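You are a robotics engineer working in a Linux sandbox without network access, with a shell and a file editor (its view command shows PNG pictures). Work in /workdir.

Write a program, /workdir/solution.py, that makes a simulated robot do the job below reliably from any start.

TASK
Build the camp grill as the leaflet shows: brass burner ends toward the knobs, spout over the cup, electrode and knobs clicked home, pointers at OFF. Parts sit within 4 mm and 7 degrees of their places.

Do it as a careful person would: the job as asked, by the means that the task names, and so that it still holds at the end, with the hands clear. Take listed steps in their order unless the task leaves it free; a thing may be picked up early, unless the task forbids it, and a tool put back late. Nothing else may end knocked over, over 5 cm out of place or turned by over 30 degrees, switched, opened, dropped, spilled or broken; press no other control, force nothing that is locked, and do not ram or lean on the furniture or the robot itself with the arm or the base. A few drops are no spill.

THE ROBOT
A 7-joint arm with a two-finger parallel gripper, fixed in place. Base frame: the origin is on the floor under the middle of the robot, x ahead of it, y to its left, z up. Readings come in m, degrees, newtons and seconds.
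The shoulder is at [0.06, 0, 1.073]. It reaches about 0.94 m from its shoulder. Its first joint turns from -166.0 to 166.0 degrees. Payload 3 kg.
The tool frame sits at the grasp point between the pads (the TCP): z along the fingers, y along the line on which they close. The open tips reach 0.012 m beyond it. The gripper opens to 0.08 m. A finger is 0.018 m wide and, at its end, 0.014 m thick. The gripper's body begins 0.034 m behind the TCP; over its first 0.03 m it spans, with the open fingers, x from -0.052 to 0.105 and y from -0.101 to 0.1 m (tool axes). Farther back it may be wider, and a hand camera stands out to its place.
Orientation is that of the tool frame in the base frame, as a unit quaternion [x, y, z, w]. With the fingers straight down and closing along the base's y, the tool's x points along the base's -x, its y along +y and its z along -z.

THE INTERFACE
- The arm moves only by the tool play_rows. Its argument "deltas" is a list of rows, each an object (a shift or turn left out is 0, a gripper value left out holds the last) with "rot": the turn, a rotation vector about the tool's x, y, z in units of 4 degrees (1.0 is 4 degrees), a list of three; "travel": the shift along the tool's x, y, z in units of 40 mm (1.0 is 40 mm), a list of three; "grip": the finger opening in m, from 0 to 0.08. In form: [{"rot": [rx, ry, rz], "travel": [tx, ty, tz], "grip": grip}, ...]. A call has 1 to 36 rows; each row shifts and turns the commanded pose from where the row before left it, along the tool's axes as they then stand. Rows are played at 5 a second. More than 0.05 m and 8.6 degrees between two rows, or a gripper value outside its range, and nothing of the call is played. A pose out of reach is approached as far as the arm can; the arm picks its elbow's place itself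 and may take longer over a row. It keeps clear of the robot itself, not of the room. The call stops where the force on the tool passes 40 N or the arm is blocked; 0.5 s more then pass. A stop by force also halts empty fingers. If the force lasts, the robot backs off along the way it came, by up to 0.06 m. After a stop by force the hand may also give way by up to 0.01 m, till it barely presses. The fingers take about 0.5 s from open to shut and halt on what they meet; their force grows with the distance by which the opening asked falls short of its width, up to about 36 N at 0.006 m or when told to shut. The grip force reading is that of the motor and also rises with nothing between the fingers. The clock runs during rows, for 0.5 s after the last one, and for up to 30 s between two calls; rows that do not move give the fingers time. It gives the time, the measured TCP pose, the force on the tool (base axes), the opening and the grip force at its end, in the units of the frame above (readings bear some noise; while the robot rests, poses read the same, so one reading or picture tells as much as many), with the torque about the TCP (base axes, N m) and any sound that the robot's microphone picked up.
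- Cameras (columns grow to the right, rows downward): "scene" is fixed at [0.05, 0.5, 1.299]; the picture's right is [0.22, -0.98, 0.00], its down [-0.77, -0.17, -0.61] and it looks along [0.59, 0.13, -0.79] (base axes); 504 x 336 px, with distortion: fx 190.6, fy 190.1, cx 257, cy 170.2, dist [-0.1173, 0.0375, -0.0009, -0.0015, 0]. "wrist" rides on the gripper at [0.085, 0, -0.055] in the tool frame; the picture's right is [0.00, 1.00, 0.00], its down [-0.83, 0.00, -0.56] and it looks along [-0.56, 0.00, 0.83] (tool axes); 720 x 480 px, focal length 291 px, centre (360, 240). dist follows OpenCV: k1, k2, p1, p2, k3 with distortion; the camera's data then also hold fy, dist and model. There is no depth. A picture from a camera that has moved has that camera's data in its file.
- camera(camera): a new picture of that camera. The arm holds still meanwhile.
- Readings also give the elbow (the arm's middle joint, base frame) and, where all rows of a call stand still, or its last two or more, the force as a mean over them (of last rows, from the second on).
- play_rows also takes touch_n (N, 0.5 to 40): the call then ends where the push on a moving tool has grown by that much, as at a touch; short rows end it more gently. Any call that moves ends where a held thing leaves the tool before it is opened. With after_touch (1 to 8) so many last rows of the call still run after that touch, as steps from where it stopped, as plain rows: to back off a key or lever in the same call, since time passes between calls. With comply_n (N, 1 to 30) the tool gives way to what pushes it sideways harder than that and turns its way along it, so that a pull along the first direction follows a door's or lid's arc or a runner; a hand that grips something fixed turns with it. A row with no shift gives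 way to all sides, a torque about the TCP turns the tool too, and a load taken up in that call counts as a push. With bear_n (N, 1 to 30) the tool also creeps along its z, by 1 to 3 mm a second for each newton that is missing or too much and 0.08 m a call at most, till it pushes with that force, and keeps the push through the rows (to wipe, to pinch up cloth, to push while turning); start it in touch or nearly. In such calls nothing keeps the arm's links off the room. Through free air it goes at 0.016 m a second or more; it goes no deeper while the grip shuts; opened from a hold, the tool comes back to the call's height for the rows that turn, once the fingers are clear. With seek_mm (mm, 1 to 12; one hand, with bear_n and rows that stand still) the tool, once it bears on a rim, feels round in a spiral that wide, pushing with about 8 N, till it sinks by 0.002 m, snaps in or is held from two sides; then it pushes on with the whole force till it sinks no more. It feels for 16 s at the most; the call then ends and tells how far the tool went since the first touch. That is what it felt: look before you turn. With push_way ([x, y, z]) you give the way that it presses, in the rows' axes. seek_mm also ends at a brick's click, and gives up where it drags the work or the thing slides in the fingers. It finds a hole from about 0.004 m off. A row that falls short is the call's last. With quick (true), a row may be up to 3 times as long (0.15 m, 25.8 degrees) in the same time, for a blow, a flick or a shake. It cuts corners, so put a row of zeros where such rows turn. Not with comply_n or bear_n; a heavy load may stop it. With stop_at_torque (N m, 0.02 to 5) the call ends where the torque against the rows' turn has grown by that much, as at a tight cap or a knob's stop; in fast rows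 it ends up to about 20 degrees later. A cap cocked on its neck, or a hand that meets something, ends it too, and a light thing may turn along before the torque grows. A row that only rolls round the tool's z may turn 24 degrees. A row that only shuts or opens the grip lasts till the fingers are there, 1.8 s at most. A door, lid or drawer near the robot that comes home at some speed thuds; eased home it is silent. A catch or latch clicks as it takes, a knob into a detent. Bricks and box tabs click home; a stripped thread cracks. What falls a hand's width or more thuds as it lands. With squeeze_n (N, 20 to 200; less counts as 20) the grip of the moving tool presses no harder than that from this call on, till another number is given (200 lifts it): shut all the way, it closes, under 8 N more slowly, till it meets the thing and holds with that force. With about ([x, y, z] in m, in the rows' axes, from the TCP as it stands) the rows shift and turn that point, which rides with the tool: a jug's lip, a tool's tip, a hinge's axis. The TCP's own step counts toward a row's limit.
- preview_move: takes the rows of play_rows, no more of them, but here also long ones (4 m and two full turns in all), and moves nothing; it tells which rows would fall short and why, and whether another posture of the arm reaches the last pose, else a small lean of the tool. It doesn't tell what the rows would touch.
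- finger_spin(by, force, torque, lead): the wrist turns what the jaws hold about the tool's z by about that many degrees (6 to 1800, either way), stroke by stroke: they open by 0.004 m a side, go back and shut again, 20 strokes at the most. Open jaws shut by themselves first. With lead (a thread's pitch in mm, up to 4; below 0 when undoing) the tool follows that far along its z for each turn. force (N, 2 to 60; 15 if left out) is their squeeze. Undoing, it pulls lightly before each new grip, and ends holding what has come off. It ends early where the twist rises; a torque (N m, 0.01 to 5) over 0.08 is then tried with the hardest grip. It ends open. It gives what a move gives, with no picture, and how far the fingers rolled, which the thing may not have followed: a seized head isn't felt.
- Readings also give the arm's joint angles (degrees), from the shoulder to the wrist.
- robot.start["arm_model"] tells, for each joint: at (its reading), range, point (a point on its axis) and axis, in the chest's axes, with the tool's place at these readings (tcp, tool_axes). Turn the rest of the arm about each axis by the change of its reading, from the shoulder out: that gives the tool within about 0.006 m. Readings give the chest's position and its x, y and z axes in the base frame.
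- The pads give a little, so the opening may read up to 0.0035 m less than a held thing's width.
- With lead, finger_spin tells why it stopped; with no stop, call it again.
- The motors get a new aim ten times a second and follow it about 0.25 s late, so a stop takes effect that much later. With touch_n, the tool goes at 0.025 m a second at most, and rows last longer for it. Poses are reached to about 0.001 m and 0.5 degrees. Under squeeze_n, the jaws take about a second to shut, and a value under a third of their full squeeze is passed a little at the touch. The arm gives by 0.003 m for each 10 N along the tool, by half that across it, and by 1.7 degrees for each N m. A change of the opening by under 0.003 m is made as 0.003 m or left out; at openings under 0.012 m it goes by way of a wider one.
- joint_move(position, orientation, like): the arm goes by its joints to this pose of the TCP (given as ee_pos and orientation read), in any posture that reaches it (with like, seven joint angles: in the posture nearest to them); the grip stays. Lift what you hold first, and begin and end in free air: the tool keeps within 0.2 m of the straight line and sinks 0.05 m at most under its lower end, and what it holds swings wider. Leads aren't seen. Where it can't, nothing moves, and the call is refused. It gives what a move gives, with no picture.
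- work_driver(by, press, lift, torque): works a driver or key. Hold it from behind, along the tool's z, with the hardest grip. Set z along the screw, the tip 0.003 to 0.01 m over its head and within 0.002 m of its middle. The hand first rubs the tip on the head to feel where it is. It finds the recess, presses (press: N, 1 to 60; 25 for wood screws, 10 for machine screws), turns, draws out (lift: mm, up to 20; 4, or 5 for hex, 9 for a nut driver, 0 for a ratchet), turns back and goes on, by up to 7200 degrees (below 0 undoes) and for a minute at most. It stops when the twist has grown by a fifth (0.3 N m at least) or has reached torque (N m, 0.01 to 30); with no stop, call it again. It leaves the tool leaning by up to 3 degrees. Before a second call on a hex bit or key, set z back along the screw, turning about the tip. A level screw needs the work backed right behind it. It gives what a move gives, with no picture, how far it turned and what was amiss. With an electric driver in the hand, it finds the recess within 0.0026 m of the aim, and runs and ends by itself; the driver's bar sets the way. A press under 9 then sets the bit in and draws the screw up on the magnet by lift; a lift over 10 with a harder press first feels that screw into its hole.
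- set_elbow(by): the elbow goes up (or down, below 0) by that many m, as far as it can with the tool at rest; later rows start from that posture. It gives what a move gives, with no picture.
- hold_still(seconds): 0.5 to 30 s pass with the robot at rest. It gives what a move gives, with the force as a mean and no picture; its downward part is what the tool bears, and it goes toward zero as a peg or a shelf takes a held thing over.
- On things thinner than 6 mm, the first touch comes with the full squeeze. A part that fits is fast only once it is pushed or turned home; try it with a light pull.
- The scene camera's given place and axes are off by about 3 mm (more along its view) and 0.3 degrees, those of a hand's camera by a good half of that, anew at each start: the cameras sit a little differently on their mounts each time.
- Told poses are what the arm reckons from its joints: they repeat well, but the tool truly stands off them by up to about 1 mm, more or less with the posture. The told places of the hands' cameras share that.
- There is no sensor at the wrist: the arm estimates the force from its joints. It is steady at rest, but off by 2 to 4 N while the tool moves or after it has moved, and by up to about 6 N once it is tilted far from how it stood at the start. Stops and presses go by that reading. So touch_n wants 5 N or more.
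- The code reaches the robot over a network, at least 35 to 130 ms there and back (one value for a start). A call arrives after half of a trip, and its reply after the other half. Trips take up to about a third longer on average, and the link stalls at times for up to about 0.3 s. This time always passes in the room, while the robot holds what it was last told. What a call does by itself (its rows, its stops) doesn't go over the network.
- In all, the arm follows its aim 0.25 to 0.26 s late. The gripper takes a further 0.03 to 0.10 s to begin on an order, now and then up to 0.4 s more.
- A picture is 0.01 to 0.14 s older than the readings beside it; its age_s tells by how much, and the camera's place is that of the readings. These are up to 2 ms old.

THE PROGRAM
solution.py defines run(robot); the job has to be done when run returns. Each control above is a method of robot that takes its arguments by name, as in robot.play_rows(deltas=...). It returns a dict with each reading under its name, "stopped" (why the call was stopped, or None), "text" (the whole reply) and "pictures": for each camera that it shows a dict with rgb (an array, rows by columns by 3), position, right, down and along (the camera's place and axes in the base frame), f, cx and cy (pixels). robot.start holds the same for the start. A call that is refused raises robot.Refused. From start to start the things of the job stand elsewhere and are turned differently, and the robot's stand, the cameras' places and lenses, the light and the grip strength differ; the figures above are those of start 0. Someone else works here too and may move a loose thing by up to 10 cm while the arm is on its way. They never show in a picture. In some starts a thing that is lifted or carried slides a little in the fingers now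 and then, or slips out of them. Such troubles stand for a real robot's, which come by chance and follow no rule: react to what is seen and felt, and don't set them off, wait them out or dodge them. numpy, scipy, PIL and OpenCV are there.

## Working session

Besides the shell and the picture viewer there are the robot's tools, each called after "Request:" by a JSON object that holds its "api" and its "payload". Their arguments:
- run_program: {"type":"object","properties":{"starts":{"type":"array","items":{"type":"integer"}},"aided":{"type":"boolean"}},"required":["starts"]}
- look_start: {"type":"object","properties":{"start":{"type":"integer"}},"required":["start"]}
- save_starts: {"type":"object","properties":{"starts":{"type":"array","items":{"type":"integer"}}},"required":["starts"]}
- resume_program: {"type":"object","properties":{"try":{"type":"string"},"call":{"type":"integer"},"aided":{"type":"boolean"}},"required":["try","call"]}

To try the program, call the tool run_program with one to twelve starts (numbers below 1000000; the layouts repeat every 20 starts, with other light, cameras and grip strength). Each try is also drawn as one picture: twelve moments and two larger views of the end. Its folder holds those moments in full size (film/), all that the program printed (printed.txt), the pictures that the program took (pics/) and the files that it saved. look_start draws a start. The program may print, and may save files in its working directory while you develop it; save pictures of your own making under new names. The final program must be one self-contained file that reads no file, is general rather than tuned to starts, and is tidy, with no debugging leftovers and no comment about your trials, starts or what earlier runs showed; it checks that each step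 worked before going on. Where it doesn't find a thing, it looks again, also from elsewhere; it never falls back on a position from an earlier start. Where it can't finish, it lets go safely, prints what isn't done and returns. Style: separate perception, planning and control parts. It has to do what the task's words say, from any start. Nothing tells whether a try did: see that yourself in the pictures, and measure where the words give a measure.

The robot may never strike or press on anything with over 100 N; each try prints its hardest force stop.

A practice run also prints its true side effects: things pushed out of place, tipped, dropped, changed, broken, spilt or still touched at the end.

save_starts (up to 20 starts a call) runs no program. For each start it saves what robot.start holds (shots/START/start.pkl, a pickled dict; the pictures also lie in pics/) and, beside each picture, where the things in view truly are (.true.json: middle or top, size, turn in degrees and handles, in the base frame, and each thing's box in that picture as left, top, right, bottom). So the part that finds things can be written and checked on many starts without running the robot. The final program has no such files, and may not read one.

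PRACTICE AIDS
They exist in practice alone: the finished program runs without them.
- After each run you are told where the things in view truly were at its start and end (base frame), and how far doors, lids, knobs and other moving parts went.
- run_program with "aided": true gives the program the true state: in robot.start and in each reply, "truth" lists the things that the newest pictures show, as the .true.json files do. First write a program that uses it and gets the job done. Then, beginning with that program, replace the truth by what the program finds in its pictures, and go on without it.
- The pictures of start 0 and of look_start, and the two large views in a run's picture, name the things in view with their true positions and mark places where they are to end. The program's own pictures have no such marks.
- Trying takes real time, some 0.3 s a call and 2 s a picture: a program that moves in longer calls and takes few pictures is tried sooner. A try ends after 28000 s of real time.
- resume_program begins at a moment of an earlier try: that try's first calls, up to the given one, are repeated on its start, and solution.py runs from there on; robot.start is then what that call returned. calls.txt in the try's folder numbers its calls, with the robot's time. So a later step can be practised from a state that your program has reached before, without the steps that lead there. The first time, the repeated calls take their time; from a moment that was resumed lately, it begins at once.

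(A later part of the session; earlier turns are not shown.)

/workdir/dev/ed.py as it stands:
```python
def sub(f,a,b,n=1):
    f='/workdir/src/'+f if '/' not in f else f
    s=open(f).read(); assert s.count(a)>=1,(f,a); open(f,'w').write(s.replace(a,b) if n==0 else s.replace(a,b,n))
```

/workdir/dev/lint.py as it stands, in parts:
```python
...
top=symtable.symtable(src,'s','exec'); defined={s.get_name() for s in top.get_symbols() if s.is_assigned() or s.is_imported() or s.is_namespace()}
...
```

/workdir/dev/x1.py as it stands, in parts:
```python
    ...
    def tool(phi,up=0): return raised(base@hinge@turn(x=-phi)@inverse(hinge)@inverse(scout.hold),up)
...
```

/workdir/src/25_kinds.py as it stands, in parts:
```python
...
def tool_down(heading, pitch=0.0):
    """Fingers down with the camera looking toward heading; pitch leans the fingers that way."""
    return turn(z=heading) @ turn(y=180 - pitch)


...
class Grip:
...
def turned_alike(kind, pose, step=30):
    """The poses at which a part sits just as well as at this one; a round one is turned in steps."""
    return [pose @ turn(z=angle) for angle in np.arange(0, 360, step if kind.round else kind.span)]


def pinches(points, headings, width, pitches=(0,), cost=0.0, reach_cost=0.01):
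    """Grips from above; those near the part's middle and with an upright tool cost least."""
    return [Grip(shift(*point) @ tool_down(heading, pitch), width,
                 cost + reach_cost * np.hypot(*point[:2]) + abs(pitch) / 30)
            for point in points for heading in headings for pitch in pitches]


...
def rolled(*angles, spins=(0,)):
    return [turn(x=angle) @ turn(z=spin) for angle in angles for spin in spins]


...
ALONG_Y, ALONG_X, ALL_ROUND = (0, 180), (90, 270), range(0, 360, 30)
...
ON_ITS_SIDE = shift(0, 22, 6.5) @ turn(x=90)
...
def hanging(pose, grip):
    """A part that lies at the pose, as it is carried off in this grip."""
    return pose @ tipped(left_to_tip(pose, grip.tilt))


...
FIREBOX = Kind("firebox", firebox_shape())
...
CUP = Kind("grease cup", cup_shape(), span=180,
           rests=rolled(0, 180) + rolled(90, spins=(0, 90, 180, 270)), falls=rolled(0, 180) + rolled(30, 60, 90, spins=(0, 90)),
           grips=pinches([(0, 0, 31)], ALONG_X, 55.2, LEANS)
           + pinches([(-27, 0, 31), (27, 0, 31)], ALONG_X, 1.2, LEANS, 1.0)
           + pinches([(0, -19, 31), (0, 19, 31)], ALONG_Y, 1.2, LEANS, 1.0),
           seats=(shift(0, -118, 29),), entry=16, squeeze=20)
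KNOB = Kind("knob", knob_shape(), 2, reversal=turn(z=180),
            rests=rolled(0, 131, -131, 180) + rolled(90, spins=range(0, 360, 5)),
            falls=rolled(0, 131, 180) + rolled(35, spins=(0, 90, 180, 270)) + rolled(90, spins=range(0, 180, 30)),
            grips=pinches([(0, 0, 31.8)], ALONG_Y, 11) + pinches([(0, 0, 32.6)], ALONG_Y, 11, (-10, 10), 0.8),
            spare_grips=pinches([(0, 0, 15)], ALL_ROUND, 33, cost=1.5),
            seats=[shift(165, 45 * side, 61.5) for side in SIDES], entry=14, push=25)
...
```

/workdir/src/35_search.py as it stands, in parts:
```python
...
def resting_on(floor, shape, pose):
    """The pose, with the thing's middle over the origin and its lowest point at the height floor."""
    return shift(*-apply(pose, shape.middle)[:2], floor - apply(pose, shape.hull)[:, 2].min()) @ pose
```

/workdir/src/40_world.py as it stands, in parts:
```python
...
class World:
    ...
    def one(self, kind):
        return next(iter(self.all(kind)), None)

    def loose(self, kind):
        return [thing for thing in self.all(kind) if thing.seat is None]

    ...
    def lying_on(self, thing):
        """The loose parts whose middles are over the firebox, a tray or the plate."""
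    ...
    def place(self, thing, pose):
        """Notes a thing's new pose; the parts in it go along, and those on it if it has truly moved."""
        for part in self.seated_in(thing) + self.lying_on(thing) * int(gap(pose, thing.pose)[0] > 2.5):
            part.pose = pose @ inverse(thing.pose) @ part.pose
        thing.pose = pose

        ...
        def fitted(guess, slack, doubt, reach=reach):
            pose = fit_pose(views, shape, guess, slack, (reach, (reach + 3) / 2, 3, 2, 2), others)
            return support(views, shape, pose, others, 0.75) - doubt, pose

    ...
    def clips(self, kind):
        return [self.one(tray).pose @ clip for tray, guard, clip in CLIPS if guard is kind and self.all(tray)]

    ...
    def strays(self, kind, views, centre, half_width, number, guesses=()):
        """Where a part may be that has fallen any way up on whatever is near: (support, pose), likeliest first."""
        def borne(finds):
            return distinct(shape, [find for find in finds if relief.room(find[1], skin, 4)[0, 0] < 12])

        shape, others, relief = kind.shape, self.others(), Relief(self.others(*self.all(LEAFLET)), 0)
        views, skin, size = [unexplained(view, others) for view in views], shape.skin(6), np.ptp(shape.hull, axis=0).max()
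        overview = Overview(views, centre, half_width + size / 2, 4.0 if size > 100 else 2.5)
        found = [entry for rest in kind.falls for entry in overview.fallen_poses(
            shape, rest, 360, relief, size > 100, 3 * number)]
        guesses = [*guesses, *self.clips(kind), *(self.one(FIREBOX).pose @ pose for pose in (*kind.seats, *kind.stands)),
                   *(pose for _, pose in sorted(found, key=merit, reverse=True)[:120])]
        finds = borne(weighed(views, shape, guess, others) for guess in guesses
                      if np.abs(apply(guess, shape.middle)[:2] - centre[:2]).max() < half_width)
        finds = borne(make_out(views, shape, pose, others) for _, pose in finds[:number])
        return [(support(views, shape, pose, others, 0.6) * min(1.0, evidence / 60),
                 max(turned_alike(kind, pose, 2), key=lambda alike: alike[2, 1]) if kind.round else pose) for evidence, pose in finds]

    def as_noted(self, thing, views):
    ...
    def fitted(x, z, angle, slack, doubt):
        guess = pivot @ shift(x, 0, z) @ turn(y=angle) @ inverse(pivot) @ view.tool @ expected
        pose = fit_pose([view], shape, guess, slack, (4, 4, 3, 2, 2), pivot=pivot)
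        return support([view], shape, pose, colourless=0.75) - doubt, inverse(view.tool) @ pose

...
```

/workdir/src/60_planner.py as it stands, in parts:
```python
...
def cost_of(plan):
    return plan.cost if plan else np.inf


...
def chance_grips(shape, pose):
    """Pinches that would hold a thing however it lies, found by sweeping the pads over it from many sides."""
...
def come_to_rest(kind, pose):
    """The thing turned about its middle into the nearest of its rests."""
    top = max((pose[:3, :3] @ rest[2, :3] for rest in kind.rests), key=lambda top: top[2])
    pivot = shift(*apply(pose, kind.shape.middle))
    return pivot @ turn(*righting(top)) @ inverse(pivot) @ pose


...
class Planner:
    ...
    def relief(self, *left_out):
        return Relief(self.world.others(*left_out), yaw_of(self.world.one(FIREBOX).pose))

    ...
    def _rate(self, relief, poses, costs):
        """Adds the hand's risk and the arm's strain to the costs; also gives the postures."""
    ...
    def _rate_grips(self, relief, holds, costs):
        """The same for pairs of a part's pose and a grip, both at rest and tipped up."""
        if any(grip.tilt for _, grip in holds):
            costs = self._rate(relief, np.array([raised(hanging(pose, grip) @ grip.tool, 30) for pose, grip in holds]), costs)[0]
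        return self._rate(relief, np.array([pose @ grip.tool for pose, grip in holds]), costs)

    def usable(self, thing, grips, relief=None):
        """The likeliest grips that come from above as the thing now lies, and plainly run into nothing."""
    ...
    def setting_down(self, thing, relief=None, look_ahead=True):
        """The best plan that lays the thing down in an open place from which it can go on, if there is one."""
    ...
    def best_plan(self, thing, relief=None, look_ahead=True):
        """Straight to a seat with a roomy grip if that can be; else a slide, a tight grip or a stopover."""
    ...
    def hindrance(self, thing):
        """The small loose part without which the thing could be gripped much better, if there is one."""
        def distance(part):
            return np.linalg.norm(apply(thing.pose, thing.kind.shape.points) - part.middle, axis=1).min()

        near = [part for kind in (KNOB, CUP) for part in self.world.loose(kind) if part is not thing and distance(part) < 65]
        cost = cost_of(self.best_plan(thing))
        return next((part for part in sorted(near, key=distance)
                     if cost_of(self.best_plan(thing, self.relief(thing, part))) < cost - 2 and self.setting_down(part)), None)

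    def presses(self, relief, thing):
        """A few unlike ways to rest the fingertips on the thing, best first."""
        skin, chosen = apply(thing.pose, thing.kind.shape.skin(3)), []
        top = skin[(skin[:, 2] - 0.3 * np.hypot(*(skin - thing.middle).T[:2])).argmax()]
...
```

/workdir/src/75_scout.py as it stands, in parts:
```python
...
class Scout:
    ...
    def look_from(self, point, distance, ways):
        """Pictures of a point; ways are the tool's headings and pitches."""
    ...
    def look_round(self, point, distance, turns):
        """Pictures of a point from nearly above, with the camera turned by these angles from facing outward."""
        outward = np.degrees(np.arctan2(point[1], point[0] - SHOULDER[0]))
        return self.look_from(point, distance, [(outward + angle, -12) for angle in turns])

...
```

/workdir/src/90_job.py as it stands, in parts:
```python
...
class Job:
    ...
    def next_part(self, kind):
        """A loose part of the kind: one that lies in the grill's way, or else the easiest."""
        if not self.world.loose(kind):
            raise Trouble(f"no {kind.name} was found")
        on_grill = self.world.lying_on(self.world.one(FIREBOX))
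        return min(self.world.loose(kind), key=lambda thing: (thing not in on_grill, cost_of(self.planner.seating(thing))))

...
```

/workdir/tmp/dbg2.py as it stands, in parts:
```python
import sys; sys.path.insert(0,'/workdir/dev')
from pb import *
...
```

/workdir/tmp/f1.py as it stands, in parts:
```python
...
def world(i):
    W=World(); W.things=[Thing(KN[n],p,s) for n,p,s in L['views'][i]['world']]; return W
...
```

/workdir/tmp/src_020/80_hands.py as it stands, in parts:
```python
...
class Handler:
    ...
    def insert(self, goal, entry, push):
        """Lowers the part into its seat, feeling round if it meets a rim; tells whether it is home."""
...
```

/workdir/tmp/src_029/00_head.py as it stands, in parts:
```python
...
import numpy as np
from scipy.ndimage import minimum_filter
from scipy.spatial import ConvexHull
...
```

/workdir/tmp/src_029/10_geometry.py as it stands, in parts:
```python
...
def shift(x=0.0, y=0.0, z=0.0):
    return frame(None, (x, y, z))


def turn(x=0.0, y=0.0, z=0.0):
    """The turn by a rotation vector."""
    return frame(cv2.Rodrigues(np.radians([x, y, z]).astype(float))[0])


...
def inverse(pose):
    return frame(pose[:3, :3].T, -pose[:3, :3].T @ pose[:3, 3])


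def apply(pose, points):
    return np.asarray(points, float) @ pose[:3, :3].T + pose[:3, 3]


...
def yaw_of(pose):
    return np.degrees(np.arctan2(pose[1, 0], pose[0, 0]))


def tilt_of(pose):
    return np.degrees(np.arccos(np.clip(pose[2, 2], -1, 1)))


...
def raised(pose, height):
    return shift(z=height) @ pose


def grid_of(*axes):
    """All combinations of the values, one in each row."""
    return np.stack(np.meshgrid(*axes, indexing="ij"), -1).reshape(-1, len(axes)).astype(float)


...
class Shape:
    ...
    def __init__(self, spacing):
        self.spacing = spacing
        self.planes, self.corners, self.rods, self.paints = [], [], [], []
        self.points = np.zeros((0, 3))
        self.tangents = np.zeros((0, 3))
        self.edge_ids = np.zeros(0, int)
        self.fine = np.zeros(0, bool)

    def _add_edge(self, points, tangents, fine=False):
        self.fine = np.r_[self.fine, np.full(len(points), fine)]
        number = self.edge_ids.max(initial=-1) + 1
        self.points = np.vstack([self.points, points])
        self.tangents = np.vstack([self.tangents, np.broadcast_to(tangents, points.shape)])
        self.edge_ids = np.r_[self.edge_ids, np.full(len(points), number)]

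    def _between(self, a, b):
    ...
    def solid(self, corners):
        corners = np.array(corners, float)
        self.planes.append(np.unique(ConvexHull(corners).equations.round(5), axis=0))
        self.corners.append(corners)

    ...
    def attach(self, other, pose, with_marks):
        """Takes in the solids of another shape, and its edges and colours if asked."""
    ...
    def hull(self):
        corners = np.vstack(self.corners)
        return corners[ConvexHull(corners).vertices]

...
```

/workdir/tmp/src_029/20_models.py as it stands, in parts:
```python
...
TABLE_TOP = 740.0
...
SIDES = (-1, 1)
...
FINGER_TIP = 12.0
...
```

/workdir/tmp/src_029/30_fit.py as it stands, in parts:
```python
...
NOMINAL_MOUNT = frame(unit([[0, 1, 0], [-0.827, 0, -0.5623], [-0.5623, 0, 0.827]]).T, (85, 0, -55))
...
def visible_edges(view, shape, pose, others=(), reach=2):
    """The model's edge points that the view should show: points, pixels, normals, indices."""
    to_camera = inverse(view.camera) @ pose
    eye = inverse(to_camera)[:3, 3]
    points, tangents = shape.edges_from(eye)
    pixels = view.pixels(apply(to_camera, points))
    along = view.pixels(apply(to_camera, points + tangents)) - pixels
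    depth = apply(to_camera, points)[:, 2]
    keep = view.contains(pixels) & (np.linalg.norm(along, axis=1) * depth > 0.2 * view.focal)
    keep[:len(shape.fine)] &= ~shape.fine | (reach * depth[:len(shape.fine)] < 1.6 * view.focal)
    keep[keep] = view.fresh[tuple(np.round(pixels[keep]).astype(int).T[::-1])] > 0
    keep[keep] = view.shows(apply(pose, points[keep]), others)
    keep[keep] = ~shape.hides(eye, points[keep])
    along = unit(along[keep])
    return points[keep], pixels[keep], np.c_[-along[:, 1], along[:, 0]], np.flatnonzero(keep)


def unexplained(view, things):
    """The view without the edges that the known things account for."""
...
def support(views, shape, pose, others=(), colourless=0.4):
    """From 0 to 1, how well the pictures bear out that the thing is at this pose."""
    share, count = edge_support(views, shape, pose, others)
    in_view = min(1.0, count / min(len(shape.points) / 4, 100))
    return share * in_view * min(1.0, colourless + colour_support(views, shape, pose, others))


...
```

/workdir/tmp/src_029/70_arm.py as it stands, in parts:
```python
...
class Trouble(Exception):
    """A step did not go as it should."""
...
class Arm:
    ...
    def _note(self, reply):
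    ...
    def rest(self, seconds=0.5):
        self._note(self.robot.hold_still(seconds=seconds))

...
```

```bash
cd /workdir; sed -n 1,134p src/20_models.py; sed -n 166,194p src/20_models.py;  sed -n 234,250p src/20_models.py; python3 dev/build.py; python3 dev/lint.py; awk 'length>125{print FILENAME": "FNR": "length}' src/*.py
```

```text
# ----------------------------------------------------------------------------
# Models: each thing has its origin in the middle of its underside
# ----------------------------------------------------------------------------

TABLE_TOP = 740.0
TRAY_FLOOR = 4.0
SIDES = (-1, 1)
POSTS = [(95 * end, 78 * side) for end in SIDES for side in SIDES]
POST_TOP = 82
FINGER_TIP = 12.0
GUARD_SEATS = {130: [planar(127.8 * end, 0, 60, 90) for end in SIDES], 190: [shift(0, 97.8, 60)]}     # by length
GUARD_CLIPS = {130: [(-20, 142), (20, 105)], 190: [(0, 142)]}


def finger_shape(opening, margin=0.0):
    """Both fingers in the tool frame."""
    shape = Shape(1.5)
    xs, inner = (-9 - margin, 9 + margin), opening / 2
    for side in SIDES:
        shape.block(xs, (side * (inner - margin), side * (inner + 14.3 + margin)), (-6 - margin, FINGER_TIP))
        shape.solid([(x, side * (inner + y), z) for x in xs
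                     for y, z in ((8 - margin, -6), (15.5 + margin, -6), (26.5 + margin, -22),
                                  (26.5 + margin, -45), (12 - 3 * margin, -45))])
    return shape


def hand_shape():
    """The gripper's body, the camera and the wrist in the tool frame."""
    shape = Shape(4)
    shape.solid([(x * half, y, z) for x in SIDES for y in (-102, 102) for half, z in ((22, -34), (32, -60), (32, -105))])
    shape.block((-53, -20), (-15, 15), (-100, -43))
    shape.block((64, 106), (-19, 19), (-90, -39))
    shape.block((20, 100), (-19, 19), (-110, -62))
    shape.rod((0, 0, -100), (0, 0, -250), 55)
    return shape


def channel_shape():
    """The guide for one end of a wind guard; the origin is at the guard's lower corner."""
    shape = Shape(1.2)
    shape.block((-11.3, 3.4), (-4.6, 4.6), (-5, 22))
    shape.line((-11, -4.6, 22), (3.4, -4.6, 22), (3.4, 4.6, 22), (-11, 4.6, 22))
    shape.line((-11, -3.05, 22), (0.55, -3.05, 22), (0.55, 3.05, 22), (-11, 3.05, 22), fine=True)
    return shape


def firebox_shape():
    """x points to the knobs, y away from the cup holder."""
    shape = Shape(4)
    shape.rectangle((-119.9, 119.9), (-89.85, 89.85), 73.9)
    shape.rectangle((-117.1, 117.1), (-87.1, 87.1), 73.9)
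    shape.rectangle((-117, 117), (-87, 87), 20.3)
    shape.line((120, -89.85, 59), (190, -89.85, 59), (190, 89.85, 59), (120, 89.85, 59))
    shape.rectangle((-32, 32), (-141.5, -94.5), 44.5)
    shape.block((-120, 120), (-90, 90), (16, 20))
    shape.block((120, 190), (-90, 90), (16, 59))
    shape.block((-32, 32), (-141.5, -94.5), (25, 29))
    shape.paint("dark", (145, 185), (-20, 0, 20), (59,))
    shape.paint("red", (-118.5, 118.5), (-60, -20, 20, 60), (74,))
    shape.paint("red", (-60, -20, 20, 60), (-88.5, 88.5), (74,))
    shape.paint("red", (-70, -50, 50, 70), (-90, 90), (45,))
    shape.paint("red", (-120,), (-30, 0, 30), (45,))
    shape.rod((0, 0, 20), (0, 0, 32), 7.4)
    shape.spacing = 2
    shape.circle((0, 0, 31.8), 7.35)
    shape.circle((0, 0, 31.8), 3.45)
    for x, y in POSTS:
        shape.circle((x, y, 81.8), 8)
        shape.circle((x, y, 81.8), 4.4)
    shape.spacing = 4
    for x, y in POSTS:
        shape.rod((x, y, 20), (x, y, POST_TOP), 8)
    for side in SIDES:
        shape.block((-120, 120), (87 * side, 90 * side), (20, 74))
        shape.block((117 * side, 120 * side), (-90, 90), (20, 74))
        shape.block((29 * side, 32 * side), (-141.5, -94.5), (29, 44))
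        shape.block((-32, 32), (-118 + 21 * side, -118 + 23.5 * side), (29, 44))
        shape.block((161.3, 168.7), (42 * side, 48 * side), (59, 74.5))
        shape.rectangle((161.8, 168.2), (42.5 * side, 47.5 * side), 75)
        for end in SIDES:
            shape.block((101.3 * end, 117 * end), (22.5 * side, 67.5 * side), (20, 52))
            shape.line((101.4 * end, 22.5 * side, 51.8), (101.4 * end, 67.5 * side, 51.8))
            shape.line((116.8 * end, 26 * side, 52), (116.8 * end, 64 * side, 52))
            for y in (45 + 20.5 * end, 45 + 22.5 * end):
                shape.block((104.5 * side, 117 * side), (y - 1, y + 1), (52, 61))
                shape.block((104.5 * side, 117 * side), (-y - 1, -y + 1), (52, 61))
        for x in (-75, 55):
            shape.block((x - 5, x + 5), (32 * side, 58 * side), (20, 28.5))
            for end in SIDES:
                shape.line((x + 4.7 * end, 34 * side, 28.4), (x + 4.7 * end, 56 * side, 28.4))
                shape.block((x - 5, x + 5), (45 * side + 11 * end, 45 * side + 13.5 * end), (28, 39))
    for length, seats in GUARD_SEATS.items():
        for seat, angle in product(seats, (0, 180)):
            shape.attach(channel_shape(), seat @ turn(z=angle) @ shift(length / 2), True)
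    return shape


def tray_shape(width, guard_length, holder=False):
    """y points to the end where the wind guards stand."""
    shape = Shape(5)
    x, y = width / 2, 165
    shape.rectangle((-x, x), (-y, y), 14)
    shape.rectangle((3 - x, x - 3), (3 - y, y - 3), 14)
    shape.rectangle((3 - x, x - 3), (3 - y, y - 3), TRAY_FLOOR)
    shape.block((-x, x), (-y, y), (0, TRAY_FLOOR))
    for side in SIDES:
        shape.block((-x, x), (side * y, side * (y - 3)), (0, 14))
        shape.block((side * x, side * (x - 3)), (-y, y), (0, 14))
    shape.paint("tan", (3 - x, x - 3), (-140, -70, 0, 70, 140), (14,))
    shape.paint("tan", (-90, -30, 30, 90), (3 - y, y - 3), (14,))
    for (x, y), end, side in product(GUARD_CLIPS[guard_length], SIDES, SIDES):
        middle = x + end * (guard_length / 2 - 18)
        shape.block((middle - 6, middle + 6), (y + 2.2 * side, y + 5 * side), (TRAY_FLOOR, 22))
    if holder:
        for x, y, _ in ring_points((19.5, -135, 0), UP, 6.2, 8)[0]:
            shape.block((x - 1.5, x + 1.5), (y - 1.5, y + 1.5), (TRAY_FLOOR, 15))
    return shape


def leaflet_shape():
    """The sheet leans back along y; two dark drawings lie near its lower edge."""
    shape = Shape(12)
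    sheet = shift(0, -96.5, 5.5) @ turn(x=54.3)
    corners = apply(sheet, [(-210, 0, 0), (210, 0, 0), (210, 322, 0), (-210, 322, 0)])
    shape.loop(*corners)
    shape.spacing = 3
    shape.loop(*apply(sheet, [(62, 25, 0), (148, 25, 0), (148, 73, 0), (62, 73, 0)]))
    shape.solid([*corners, (-210, 97, 0), (210, 97, 0)])
    shape.paints.append(("dark", apply(sheet, grid_of((-120, -100, 75, 95, 115), (55,), (0,)))))
    shape.paints.append(("red", apply(sheet, [(-135, 34, 0), (-100, 24, 0), (-85, 20, 0), (-72, 17, 0)])))
    shape.paints.append(("white", apply(sheet, grid_of((-185, -30, 30, 185), (25, 55), (0,)))))
    return shape


def shield_shape():
    """A sheet bent to a roof with two lips."""
    shape = Shape(4)
    outer = [(-20, 0), (-20, 10), (0, 19), (20, 10), (20, 0)]
    inner = [(-18.4, 0), (-18.4, 9), (0, 17.3), (18.4, 9), (18.4, 0)]
    for k in range(4):
        shape.solid([(x, y, z) for x in (-115.5, 115.5) for y, z in outer[k:k + 2] + inner[k:k + 2]])
    for y, z in outer + inner[::2]:
        shape.line((-115.5, y, z), (115.5, y, z))
    shape.spacing = 2
    for end, profile in product(SIDES, (outer, inner)):
        shape.line(*[(115.5 * end, y, z) for y, z in profile])
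    shape.paint("dark", np.linspace(-108, 108, 9), (-13, 13), (11.2, 13.5))
    return shape


def cup_shape():
    shape = Shape(2)
    shape.solid([*grid_of((-25, 25), (-19.6, 19.6), (0, 35.8)), *grid_of((-27.6, 27.6), (-17, 17), (0, 35.8))])
    for side in SIDES:
        for x, y in ((27.7, 19.7), (26.4, 18.4)):
            shape.line((-23, y * side, 35.8), (23, y * side, 35.8))
            shape.line((x * side, -15, 35.8), (x * side, 15, 35.8))
        shape.line((-22, 19.5 * side, 0.5), (22, 19.5 * side, 0.5))
        shape.line((27.5 * side, -14, 0.5), (27.5 * side, 14, 0.5))
    shape.paint("steel", (-18, 0, 18), (-10, 10), (35.8,))
    return shape


def guard_shape(length):
    shape = Shape(3)
    half = length / 2
    profile = [(-half, 0), (-half, 52), (16 - half, 68), (half - 16, 68), (half, 52), (half, 0)]
    shape.solid([(x, y, z) for y in (-1.4, 1.4) for x, z in profile])
    for side in SIDES:
        shape.loop(*[(x, 1.35 * side, z) for x, z in profile])
    shape.spacing = 0.08        # seen edge-on, only the corners tell where it is along its length
    for x, z in profile[1:-1]:
        shape.line((x, -0.8, z), (x, 0.8, z))
    return shape
unknown attrs set()
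long lines 4 lines 2602
src/25_kinds.py: 143: 135
src/25_kinds.py: 178: 128
src/30_fit.py: 105: 126
src/35_search.py: 218: 126
src/40_world.py: 216: 134
src/60_planner.py: 79: 129
src/60_planner.py: 114: 126
src/60_planner.py: 184: 129
src/60_planner.py: 226: 129
src/60_planner.py: 263: 128
src/60_planner.py: 324: 133
src/60_planner.py: 347: 127
src/75_scout.py: 132: 131
```

```bash
cd /workdir; cp -r src tmp/src_039; grep -n "edge_ids\|visible_edges" -r src dev/*.py | cut -c1-140; python3 - <<'E'
import sys; sys.path.insert(0,'/workdir/dev')
from ed import sub
sub('10_geometry.py','''        self.edge_ids = np.zeros(0, int)
''','')
sub('10_geometry.py','''        number = self.edge_ids.max(initial=-1) + 1
''','')
sub('10_geometry.py','''        self.edge_ids = np.r_[self.edge_ids, np.full(len(points), number)]
''','')
E
for x in 25_kinds.py:143 25_kinds.py:178 30_fit.py:105 35_search.py:218 40_world.py:216 60_planner.py:79 60_planner.py:114 60_planner.py:184 60_planner.py:226 60_planner.py:263 60_planner.py:324 60_planner.py:347 75_scout.py:132; do sed -n "${x#*:}p" src/${x%:*}; done; awk 'length>120' src/*.py | wc -l
```

```text
src/30_fit.py:81:def visible_edges(view, shape, pose, others=(), reach=2):
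src/30_fit.py:103:        _, pixels, normals, _ = visible_edges(view, shape, pose, things[:k] + things[k + 1:])
src/30_fit.py:127:    points, pixels, normals, _ = visible_edges(view, shape, pose, others, reach)
src/10_geometry.py:104:        self.edge_ids = np.zeros(0, int)
src/10_geometry.py:109:        number = self.edge_ids.max(initial=-1) + 1
src/10_geometry.py:112:        self.edge_ids = np.r_[self.edge_ids, np.full(len(points), number)]
dev/cv.py:8:        pts,pix,n,_=visible_edges(v,shape,pose,others,2.5)
dev/mv.py:16:        pts,pix,n,_=visible_edges(v,shape,pose,items[:k]+items[k+1:])
dev/ov.py:12:        pts,pix,n,_=visible_edges(v,shape,pose,items[:k]+items[k+1:])
dev/tools.py:17:        pts,pix,n,_=visible_edges(view,shape,pose,others)
dev/tools.py:31:        pts,pix,n,idx=visible_edges(v,shape,pose,others,reach)
dev/tools.py:35:            if i<len(shape.points): rows.setdefault(shape.edge_ids[i],[]).append((i,a[k,:3],o[k],w[k]))
dev/tools.py:38:        I,A,o,w=map(np.array,zip(*rows[e])); P=shape.points[shape.edge_ids==e]; T=shape.tangents[shape.edge_ids==e]
    by_edges = [Grip(shift(x, 34 * np.sign(roll), tip) @ turn(x=roll) @ shift(0, -34 * np.sign(roll), FINGER_TIP) @ tool_down(heading),
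           rests=rolled(0, 180) + rolled(90, spins=(0, 90, 180, 270)), falls=rolled(0, 180) + rolled(30, 60, 90, spins=(0, 90)),
        cv2.polylines(rest.fresh, list(np.round(np.stack([pixels - along, pixels + along], 1)).astype(np.int32)), False, 0, 3)
        jumps += [turn(*side * axis * angle) for angle in (22, 45, 67, 112, 135, 157) if angle * radius < 1100 or radius < 15]
                 max(turned_alike(kind, pose, 2), key=lambda alike: alike[2, 1]) if kind.round else pose) for evidence, pose in finds]
        tips = tool[2, 3] + (spots + (0, 0, FINGER_TIP)) @ tool[2, :3] - 9 * abs(tool[2, 0]) - (width / 2 + 17) * abs(tool[2, 1])
            distance = np.minimum(distance, minimum_filter(distance, np.eye(toll.ndim, dtype=int)[axis] * 2 + 1) + 0.7 * toll)
            costs = self._rate(relief, np.array([raised(hanging(pose, grip) @ grip.tool, 30) for pose, grip in holds]), costs)[0]
            costs, joints = self._rate_grips(relief, [(place.pose, pick[0].result) for pick, place in zip(picks, places)], costs)
                fall = apply(resting_on(0, shape, pose) - resting_on(0, shape, come_to_rest(thing.kind, pose)), shape.middle)[2]
        return bool(plan and plan.place) and (plan.place.host.kind is FIREBOX or tilt_of(plan.place.pose) < tilt_of(thing.pose) - 25)
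                     if cost_of(self.best_plan(thing, self.relief(thing, part))) < cost - 2 and self.setting_down(part)), None)
        return self.look_round(middle, 140, (0,)) + self.look_from(middle, 150, [(yaw_of(pose) + 90 * side, 12) for side in SIDES])
35
```

```bash
cd /workdir; awk 'length>120{print FILENAME":"FNR": "$0}' src/*.py | sed 's/src\///' | grep -v "by_edges = \|rests=rolled(0, 180) + rolled(90\|cv2.polylines\|jumps += \[turn(\*side \* axis \* angle\|key=lambda alike\|tips = tool\|np.eye(toll\|hanging(pose, grip) @\|pick\[0\].result) for\|fall = apply\|return bool(plan\|cost - 2 and\|140, (0,))"
```

```text
20_models.py:30:     shape.solid([(x * half, y, z) for x in SIDES for y in (-102, 102) for half, z in ((22, -34), (32, -60), (32, -105))])
25_kinds.py:84:     across = [Grip(shift(0, -along, 14 + abs(pitch) / 6.5) @ tool_down(90, pitch), 13, abs(pitch) / 30 + abs(along - 2) / 10)
25_kinds.py:90:                for heading, pitch, above, aside in grid_of(ALONG_Y, range(-30, 31, 10), (2.8, 4.2), (0, -3.5, 3.5, -6, 6))]
25_kinds.py:92:                 packed=(shift(z=2), ON_ITS_SIDE), rests=(ON_ITS_SIDE,), falls=rolled(0, 25, 50, 70, 90, 110, 130, 155, 180),
25_kinds.py:137:     way_in = [shift(x, 0, z) @ slanted for x, z in ((-4.5, 28), (-4.5, 15), (2.2, 15))] + [shift(2.2, 0, 14), shift(z=8)]
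35_search.py:125:             score += np.float32(weight) * (found if colour else (found * np.complex64(np.exp(-2j * (angle + yaw)))).real)
40_world.py:91:             shape.attach(part.kind.shape, inverse(thing.pose) @ part.pose, part is thing or is_tray or part.kind in marked)
40_world.py:105:         found = [fitted(guess, slack, doubt + handicap) for (guess, handicap), (slack, doubt) in product(guesses, slacks)]
40_world.py:134:         """Notes the finds that are good enough. One in a seat counts as seated, unless it has yet to be clicked home."""
40_world.py:206:         views, skin, size = [unexplained(view, others) for view in views], shape.skin(6), np.ptp(shape.hull, axis=0).max()
40_world.py:210:         guesses = [*guesses, *self.clips(kind), *(self.one(FIREBOX).pose @ pose for pose in (*kind.seats, *kind.stands)),
60_planner.py:84:             grips += [Grip(inverse(pose) @ tool @ shift(*spots[row, k]), float(width[row, k]), float(costs[row, k]), doubt=6)
60_planner.py:251:                 points = grid_of(*np.outer(host.kind.shape.hull.max(0)[:2], np.linspace(-0.7, 0.7, 9)), (host.kind.floor,))
60_planner.py:286:         grips = [grip for grip in grips if 8 < half - abs(grip.tool[0, 3]) < 26 and abs((thing.pose @ grip.tool)[2, 1]) < 0.1
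60_planner.py:344:         near = [part for kind in (KNOB, CUP) for part in self.world.loose(kind) if part is not thing and distance(part) < 65]
60_planner.py:371:         moves[:, 2] = np.maximum(0, -moves @ top / top[2]) * (0.9 < top[2] < 0.998)       # a ramp rides up what it lies on
60_planner.py:378:         grips = self.usable(rest, [*kind.grips, *kind.spare_grips]) or self.usable(rest, chance_grips(kind.shape, rest.pose))
60_planner.py:399:         """For each pose of a thing, how little room the easiest of these grips would have, and how uneven the ground is."""
60_planner.py:420:                           @ shift(*(-NOMINAL_MOUNT[:3, 3] - (distance + back) * ray)) for turned, leaned, back in wishes])
70_arm.py:79:         self._note(self.robot.joint_move(position=self.reply["ee_pos"], orientation=self.reply["orientation"], like=like))
90_job.py:22:         return min(self.world.loose(kind), key=lambda thing: (thing not in on_grill, cost_of(self.planner.seating(thing))))
90_job.py:64:         point = trouble.thing.middle if isinstance(trouble, Amiss) else np.array([*self.arm.pose[:2, 3], TABLE_TOP + 20])
```

```bash
cd /workdir; python3 - <<'E'
import sys; sys.path.insert(0,'/workdir/dev')
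from ed import sub
sub('20_models.py','''    shape.solid([(x * half, y, z) for x in SIDES for y in (-102, 102) for half, z in ((22, -34), (32, -60), (32, -105))])
''','''    shape.solid([(x * half, y, z) for x in SIDES for y in (-102, 102)
                 for half, z in ((22, -34), (32, -60), (32, -105))])
''')
sub('25_kinds.py','''    across = [Grip(shift(0, -along, 14 + abs(pitch) / 6.5) @ tool_down(90, pitch), 13, abs(pitch) / 30 + abs(along - 2) / 10)
''','''    across = [Grip(shift(0, -along, 14 + abs(pitch) / 6.5) @ tool_down(90, pitch), 13,
                   abs(pitch) / 30 + abs(along - 2) / 10)
''')
sub('25_kinds.py','''               for heading, pitch, above, aside in grid_of(ALONG_Y, range(-30, 31, 10), (2.8, 4.2), (0, -3.5, 3.5, -6, 6))]
''','''               for heading, pitch, above, aside
               in grid_of(ALONG_Y, range(-30, 31, 10), (2.8, 4.2), (0, -3.5, 3.5, -6, 6))]
''')
sub('25_kinds.py','''rests=(ON_ITS_SIDE,), falls=rolled(0, 25,''','''rests=(ON_ITS_SIDE,),
                falls=rolled(0, 25,''')
sub('25_kinds.py','''    way_in = [shift(x, 0, z) @ slanted for x, z in ((-4.5, 28), (-4.5, 15), (2.2, 15))] + [shift(2.2, 0, 14), shift(z=8)]
''','''    way_in = [shift(x, 0, z) @ slanted for x, z in ((-4.5, 28), (-4.5, 15), (2.2, 15))]
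    way_in += [shift(2.2, 0, 14), shift(z=8)]
''')
sub('25_kinds.py','''    by_edges = [Grip(shift(x, 34 * np.sign(roll), tip) @ turn(x=roll) @ shift(0, -34 * np.sign(roll), FINGER_TIP) @ tool_down(heading),
                     68 - roll''','''    by_edges = [Grip(shift(x, 34 * np.sign(roll), tip) @ turn(x=roll)
                     @ shift(0, -34 * np.sign(roll), FINGER_TIP) @ tool_down(heading),
                     68 - roll''')
sub('25_kinds.py','''spins=(0, 90, 180, 270)), falls=rolled(0, 180) + rolled(30,''','''spins=(0, 90, 180, 270)),
           falls=rolled(0, 180) + rolled(30,''')
sub('30_fit.py','''        cv2.polylines(rest.fresh, list(np.round(np.stack([pixels - along, pixels + along], 1)).astype(np.int32)), False, 0, 3)
''','''        strokes = np.round(np.stack([pixels - along, pixels + along], 1)).astype(np.int32)
        cv2.polylines(rest.fresh, list(strokes), False, 0, 3)
''')
sub('30_fit.py','points, pixels, normals, indices."""','points, pixels, normals."""')
sub('30_fit.py',', np.c_[-along[:, 1], along[:, 0]], np.flatnonzero(keep)',', np.c_[-along[:, 1], along[:, 0]]')
sub('30_fit.py','_, pixels, normals, _ = visible_edges','_, pixels, normals = visible_edges')
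sub('30_fit.py','points, pixels, normals, _ = visible_edges','points, pixels, normals = visible_edges')
sub('35_search.py','''            score += np.float32(weight) * (found if colour else (found * np.complex64(np.exp(-2j * (angle + yaw)))).real)
''','''            if not colour:
                found = (found * np.complex64(np.exp(-2j * (angle + yaw)))).real
            score += np.float32(weight) * found
''')
sub('35_search.py','''157) if angle * radius < 1100''','''157)
                  if angle * radius < 1100''')
sub('40_world.py','''            shape.attach(part.kind.shape, inverse(thing.pose) @ part.pose, part is thing or is_tray or part.kind in marked)
''','''            with_marks = part is thing or is_tray or part.kind in marked
            shape.attach(part.kind.shape, inverse(thing.pose) @ part.pose, with_marks)
''')
sub('40_world.py','''        found = [fitted(guess, slack, doubt + handicap) for (guess, handicap), (slack, doubt) in product(guesses, slacks)]
''','''        found = [fitted(guess, slack, doubt + handicap) for guess, handicap in guesses for slack, doubt in slacks]
''')
sub('40_world.py','''Notes the finds that are good enough. One in a seat counts as seated, unless it has yet to be clicked home.''','''Notes the finds that are good enough. One in a seat counts as seated, unless it has yet to click home.''')
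sub('40_world.py','''        views, skin, size = [unexplained(view, others) for view in views], shape.skin(6), np.ptp(shape.hull, axis=0).max()
''','''        views = [unexplained(view, others) for view in views]
        skin, size = shape.skin(6), np.ptp(shape.hull, axis=0).max()
''')
sub('40_world.py','''        guesses = [*guesses, *self.clips(kind), *(self.one(FIREBOX).pose @ pose for pose in (*kind.seats, *kind.stands)),
''','''        guesses = [*guesses, *self.clips(kind),
                   *(self.one(FIREBOX).pose @ pose for pose in (*kind.seats, *kind.stands)),
''')
sub('40_world.py','''        return [(support(views, shape, pose, others, 0.6) * min(1.0, evidence / 60),
                 max(turned_alike(kind, pose, 2), key=lambda alike: alike[2, 1]) if kind.round else pose) for evidence, pose in finds]
''','''        return [(support(views, shape, pose, others, 0.6) * min(1.0, evidence / 60), unrolled(kind, pose))
                for evidence, pose in finds]
''')
sub('25_kinds.py','''def pinches(points''','''def unrolled(kind, pose):
    """The pose of a round part, told with its y upward as for its grips."""
    return max(turned_alike(kind, pose, 2), key=lambda alike: alike[2, 1]) if kind.round else pose


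def pinches(points''')
sub('60_planner.py','''        tips = tool[2, 3] + (spots + (0, 0, FINGER_TIP)) @ tool[2, :3] - 9 * abs(tool[2, 0]) - (width / 2 + 17) * abs(tool[2, 1])
''','''        tips = (tool[2, 3] + (spots + (0, 0, FINGER_TIP)) @ tool[2, :3]
                - 9 * abs(tool[2, 0]) - (width / 2 + 17) * abs(tool[2, 1]))
''')
sub('60_planner.py','''            grips += [Grip(inverse(pose) @ tool @ shift(*spots[row, k]), float(width[row, k]), float(costs[row, k]), doubt=6)
''','''            grips += [Grip(inverse(pose) @ tool @ shift(*spots[row, k]), width[row, k], costs[row, k], doubt=6)
''')
sub('60_planner.py','''            distance = np.minimum(distance, minimum_filter(distance, np.eye(toll.ndim, dtype=int)[axis] * 2 + 1) + 0.7 * toll)
''','''            distance = np.minimum(distance, minimum_filter1d(distance, 3, axis) + 0.7 * toll)
''')
sub('00_head.py','import minimum_filter','import minimum_filter, minimum_filter1d')
sub('60_planner.py','''            costs = self._rate(relief, np.array([raised(hanging(pose, grip) @ grip.tool, 30) for pose, grip in holds]), costs)[0]
''','''            tipped_up = [raised(hanging(pose, grip) @ grip.tool, 30) for pose, grip in holds]
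            costs = self._rate(relief, np.array(tipped_up), costs)[0]
''')
sub('60_planner.py','''            costs, joints = self._rate_grips(relief, [(place.pose, pick[0].result) for pick, place in zip(picks, places)], costs)
''','''            holds = [(place.pose, pick[0].result) for pick, place in zip(picks, places)]
            costs, joints = self._rate_grips(relief, holds, costs)
''')
sub('60_planner.py','''                points = grid_of(*np.outer(host.kind.shape.hull.max(0)[:2], np.linspace(-0.7, 0.7, 9)), (host.kind.floor,))
''','''                xs, ys = np.outer(host.kind.shape.hull.max(0)[:2], np.linspace(-0.7, 0.7, 9))
                points = grid_of(xs, ys, (host.kind.floor,))
''')
sub('60_planner.py','''                fall = apply(resting_on(0, shape, pose) - resting_on(0, shape, come_to_rest(thing.kind, pose)), shape.middle)[2]
''','''                at_rest = come_to_rest(thing.kind, pose)
                fall = apply(resting_on(0, shape, pose) - resting_on(0, shape, at_rest), shape.middle)[2]
''')
sub('60_planner.py','''        grips = [grip for grip in grips if 8 < half - abs(grip.tool[0, 3]) < 26 and abs((thing.pose @ grip.tool)[2, 1]) < 0.1
                 and 0.4''','''        grips = [grip for grip in grips if 8 < half - abs(grip.tool[0, 3]) < 26
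                 and abs((thing.pose @ grip.tool)[2, 1]) < 0.1 and 0.4''')
sub('60_planner.py','''        return bool(plan and plan.place) and (plan.place.host.kind is FIREBOX or tilt_of(plan.place.pose) < tilt_of(thing.pose) - 25)
''','''        if not (plan and plan.place):
            return False
        return plan.place.host.kind is FIREBOX or tilt_of(plan.place.pose) < tilt_of(thing.pose) - 25
''')
sub('60_planner.py','''        near = [part for kind in (KNOB, CUP) for part in self.world.loose(kind) if part is not thing and distance(part) < 65]
        cost = cost_of(self.best_plan(thing))
        return next((part for part in sorted(near, key=distance)
                     if cost_of(self.best_plan(thing, self.relief(thing, part))) < cost - 2 and self.setting_down(part)), None)
''','''        cost = cost_of(self.best_plan(thing))
        for part in sorted(self.world.loose(KNOB) + self.world.loose(CUP), key=distance):
            if part is not thing and distance(part) < 65:
                if cost_of(self.best_plan(thing, self.relief(thing, part))) < cost - 2 and self.setting_down(part):
                    return part
        return None
''')
sub('60_planner.py','''        moves[:, 2] = np.maximum(0, -moves @ top / top[2]) * (0.9 < top[2] < 0.998)       # a ramp rides up what it lies on
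''','''        if 0.9 < top[2] < 0.998:        # a ramp rides up what it lies on
            moves[:, 2] = np.maximum(0, -moves @ top / top[2])
''')
sub('60_planner.py','''        grips = self.usable(rest, [*kind.grips, *kind.spare_grips]) or self.usable(rest, chance_grips(kind.shape, rest.pose))
''','''        grips = (self.usable(rest, [*kind.grips, *kind.spare_grips])
                 or self.usable(rest, chance_grips(kind.shape, rest.pose)))
''')
sub('60_planner.py','''For each pose of a thing, how little room the easiest of these grips would have, and how uneven the ground is.''','''For each pose of a thing, how tight the easiest of these grips would be, and how uneven the ground is.''')
sub('60_planner.py','''                          @ shift(*(-NOMINAL_MOUNT[:3, 3] - (distance + back) * ray)) for turned, leaned, back in wishes])
''','''                          @ shift(*(-NOMINAL_MOUNT[:3, 3] - (distance + back) * ray))
                          for turned, leaned, back in wishes])
''')
sub('70_arm.py','''        self._note(self.robot.joint_move(position=self.reply["ee_pos"], orientation=self.reply["orientation"], like=like))
''','''        position, orientation = self.reply["ee_pos"], self.reply["orientation"]
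        self._note(self.robot.joint_move(position=position, orientation=orientation, like=like))
''')
sub('75_scout.py','''        return self.look_round(middle, 140, (0,)) + self.look_from(middle, 150, [(yaw_of(pose) + 90 * side, 12) for side in SIDES])
''','''        sideways = [(yaw_of(pose) + 90 * side, 12) for side in SIDES]
        return self.look_round(middle, 140, (0,)) + self.look_from(middle, 150, sideways)
''')
sub('90_job.py','''        if not self.world.loose(kind):
            raise Trouble(f"no {kind.name} was found")
        on_grill = self.world.lying_on(self.world.one(FIREBOX))
        return min(self.world.loose(kind), key=lambda''','''        loose, on_grill = self.world.loose(kind), self.world.lying_on(self.world.one(FIREBOX))
        if not loose:
            raise Trouble(f"no {kind.name} was found")
        return min(loose, key=lambda''')
sub('90_job.py','''        point = trouble.thing.middle if isinstance(trouble, Amiss) else np.array([*self.arm.pose[:2, 3], TABLE_TOP + 20])
''','''        under_hand = np.array([*self.arm.pose[:2, 3], TABLE_TOP + 20])
        point = trouble.thing.middle if isinstance(trouble, Amiss) else under_hand
''')
E
sed -i 's/pts,pix,n,_=visible_edges/pts,pix,n=visible_edges/' dev/*.py; awk 'length>120{print FILENAME":"FNR": "$0}' src/*.py; python3 dev/build.py; python3 dev/lint.py; python3 dev/build.py dev/spy.py dev/trace.py; cd dev; export OMP_NUM_THREADS=1; python3 pb.py 027_6 026_18 026_1_ | cut -c1-150; grep -n "def set_fingers" -A2 ../src/70_arm.py
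```

```text
unknown attrs set()
long lines 0 lines 2633
026_18_1  burne T0   [2, 45, 37] seat(2.6 w20+5 p1) 0s
026_18_2  burne T0   [-1, -44, 36] seat(3.3 w20+5 p3) 0s
027_6_1   burne T0   [-260, 68, 12] seat(1.6 w20+14 p0) 0s
027_6_2   burne T5   [-242, 119, 18] seat(1.9 w20+9 p5) 0s
026_18_0  elect T90  [45, -113, 7] NOGRIP 4s
027_6_0   elect T90  [131, 30, 67] slide27 firebox0(2.3 w13+14 p0) seat(0.0 w13+14 p0) 13s
026_18_3  flame T0   [0, -45, 61] seat(1.7 w40+5 p1) 0s
026_18_4  flame T0   [-26, 271, 13] seat(0.8 w40+14 p0) 0s
027_6_3   flame T0   [-1, -46, 62] seat(2.1 w40+5 p0) 1s
027_6_4   flame T25  [-168, -20, 62] seat(0.8 w40+14 p25) 0s
026_18_5  greas T0   [69, -182, 18] seat(0.6 w55+14 p0) 0s
027_6_5   greas T60  [215, 56, 52] seat(2.3 w1+14 p60) 0s
026_18_6  knob T131 [165, 9, 75] burner 42(9.2 w32+14 p30) seat(1.6 w11+14 p0) 12s
026_18_7  knob T131 [50, -110, 14] slide74 plate t90(12.1 w32+14 p15) cooking14(6.1 w30+14 p15) seat(1.5 w11+14 p0) 38s
027_6_6   knob T125 [385, 98, 20] cooking42(13.4 w32+14 p45) seat(0.1 w11+14 p0) 21s
027_6_7   knob T30  [181, 57, 80] seat(1.0 w11+14 p31) 0s
82:    def set_fingers(self, opening, **options):
83-        self.play([{"grip": float(np.clip(opening, 0, 80)) / 1000}], **options)
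84-
```

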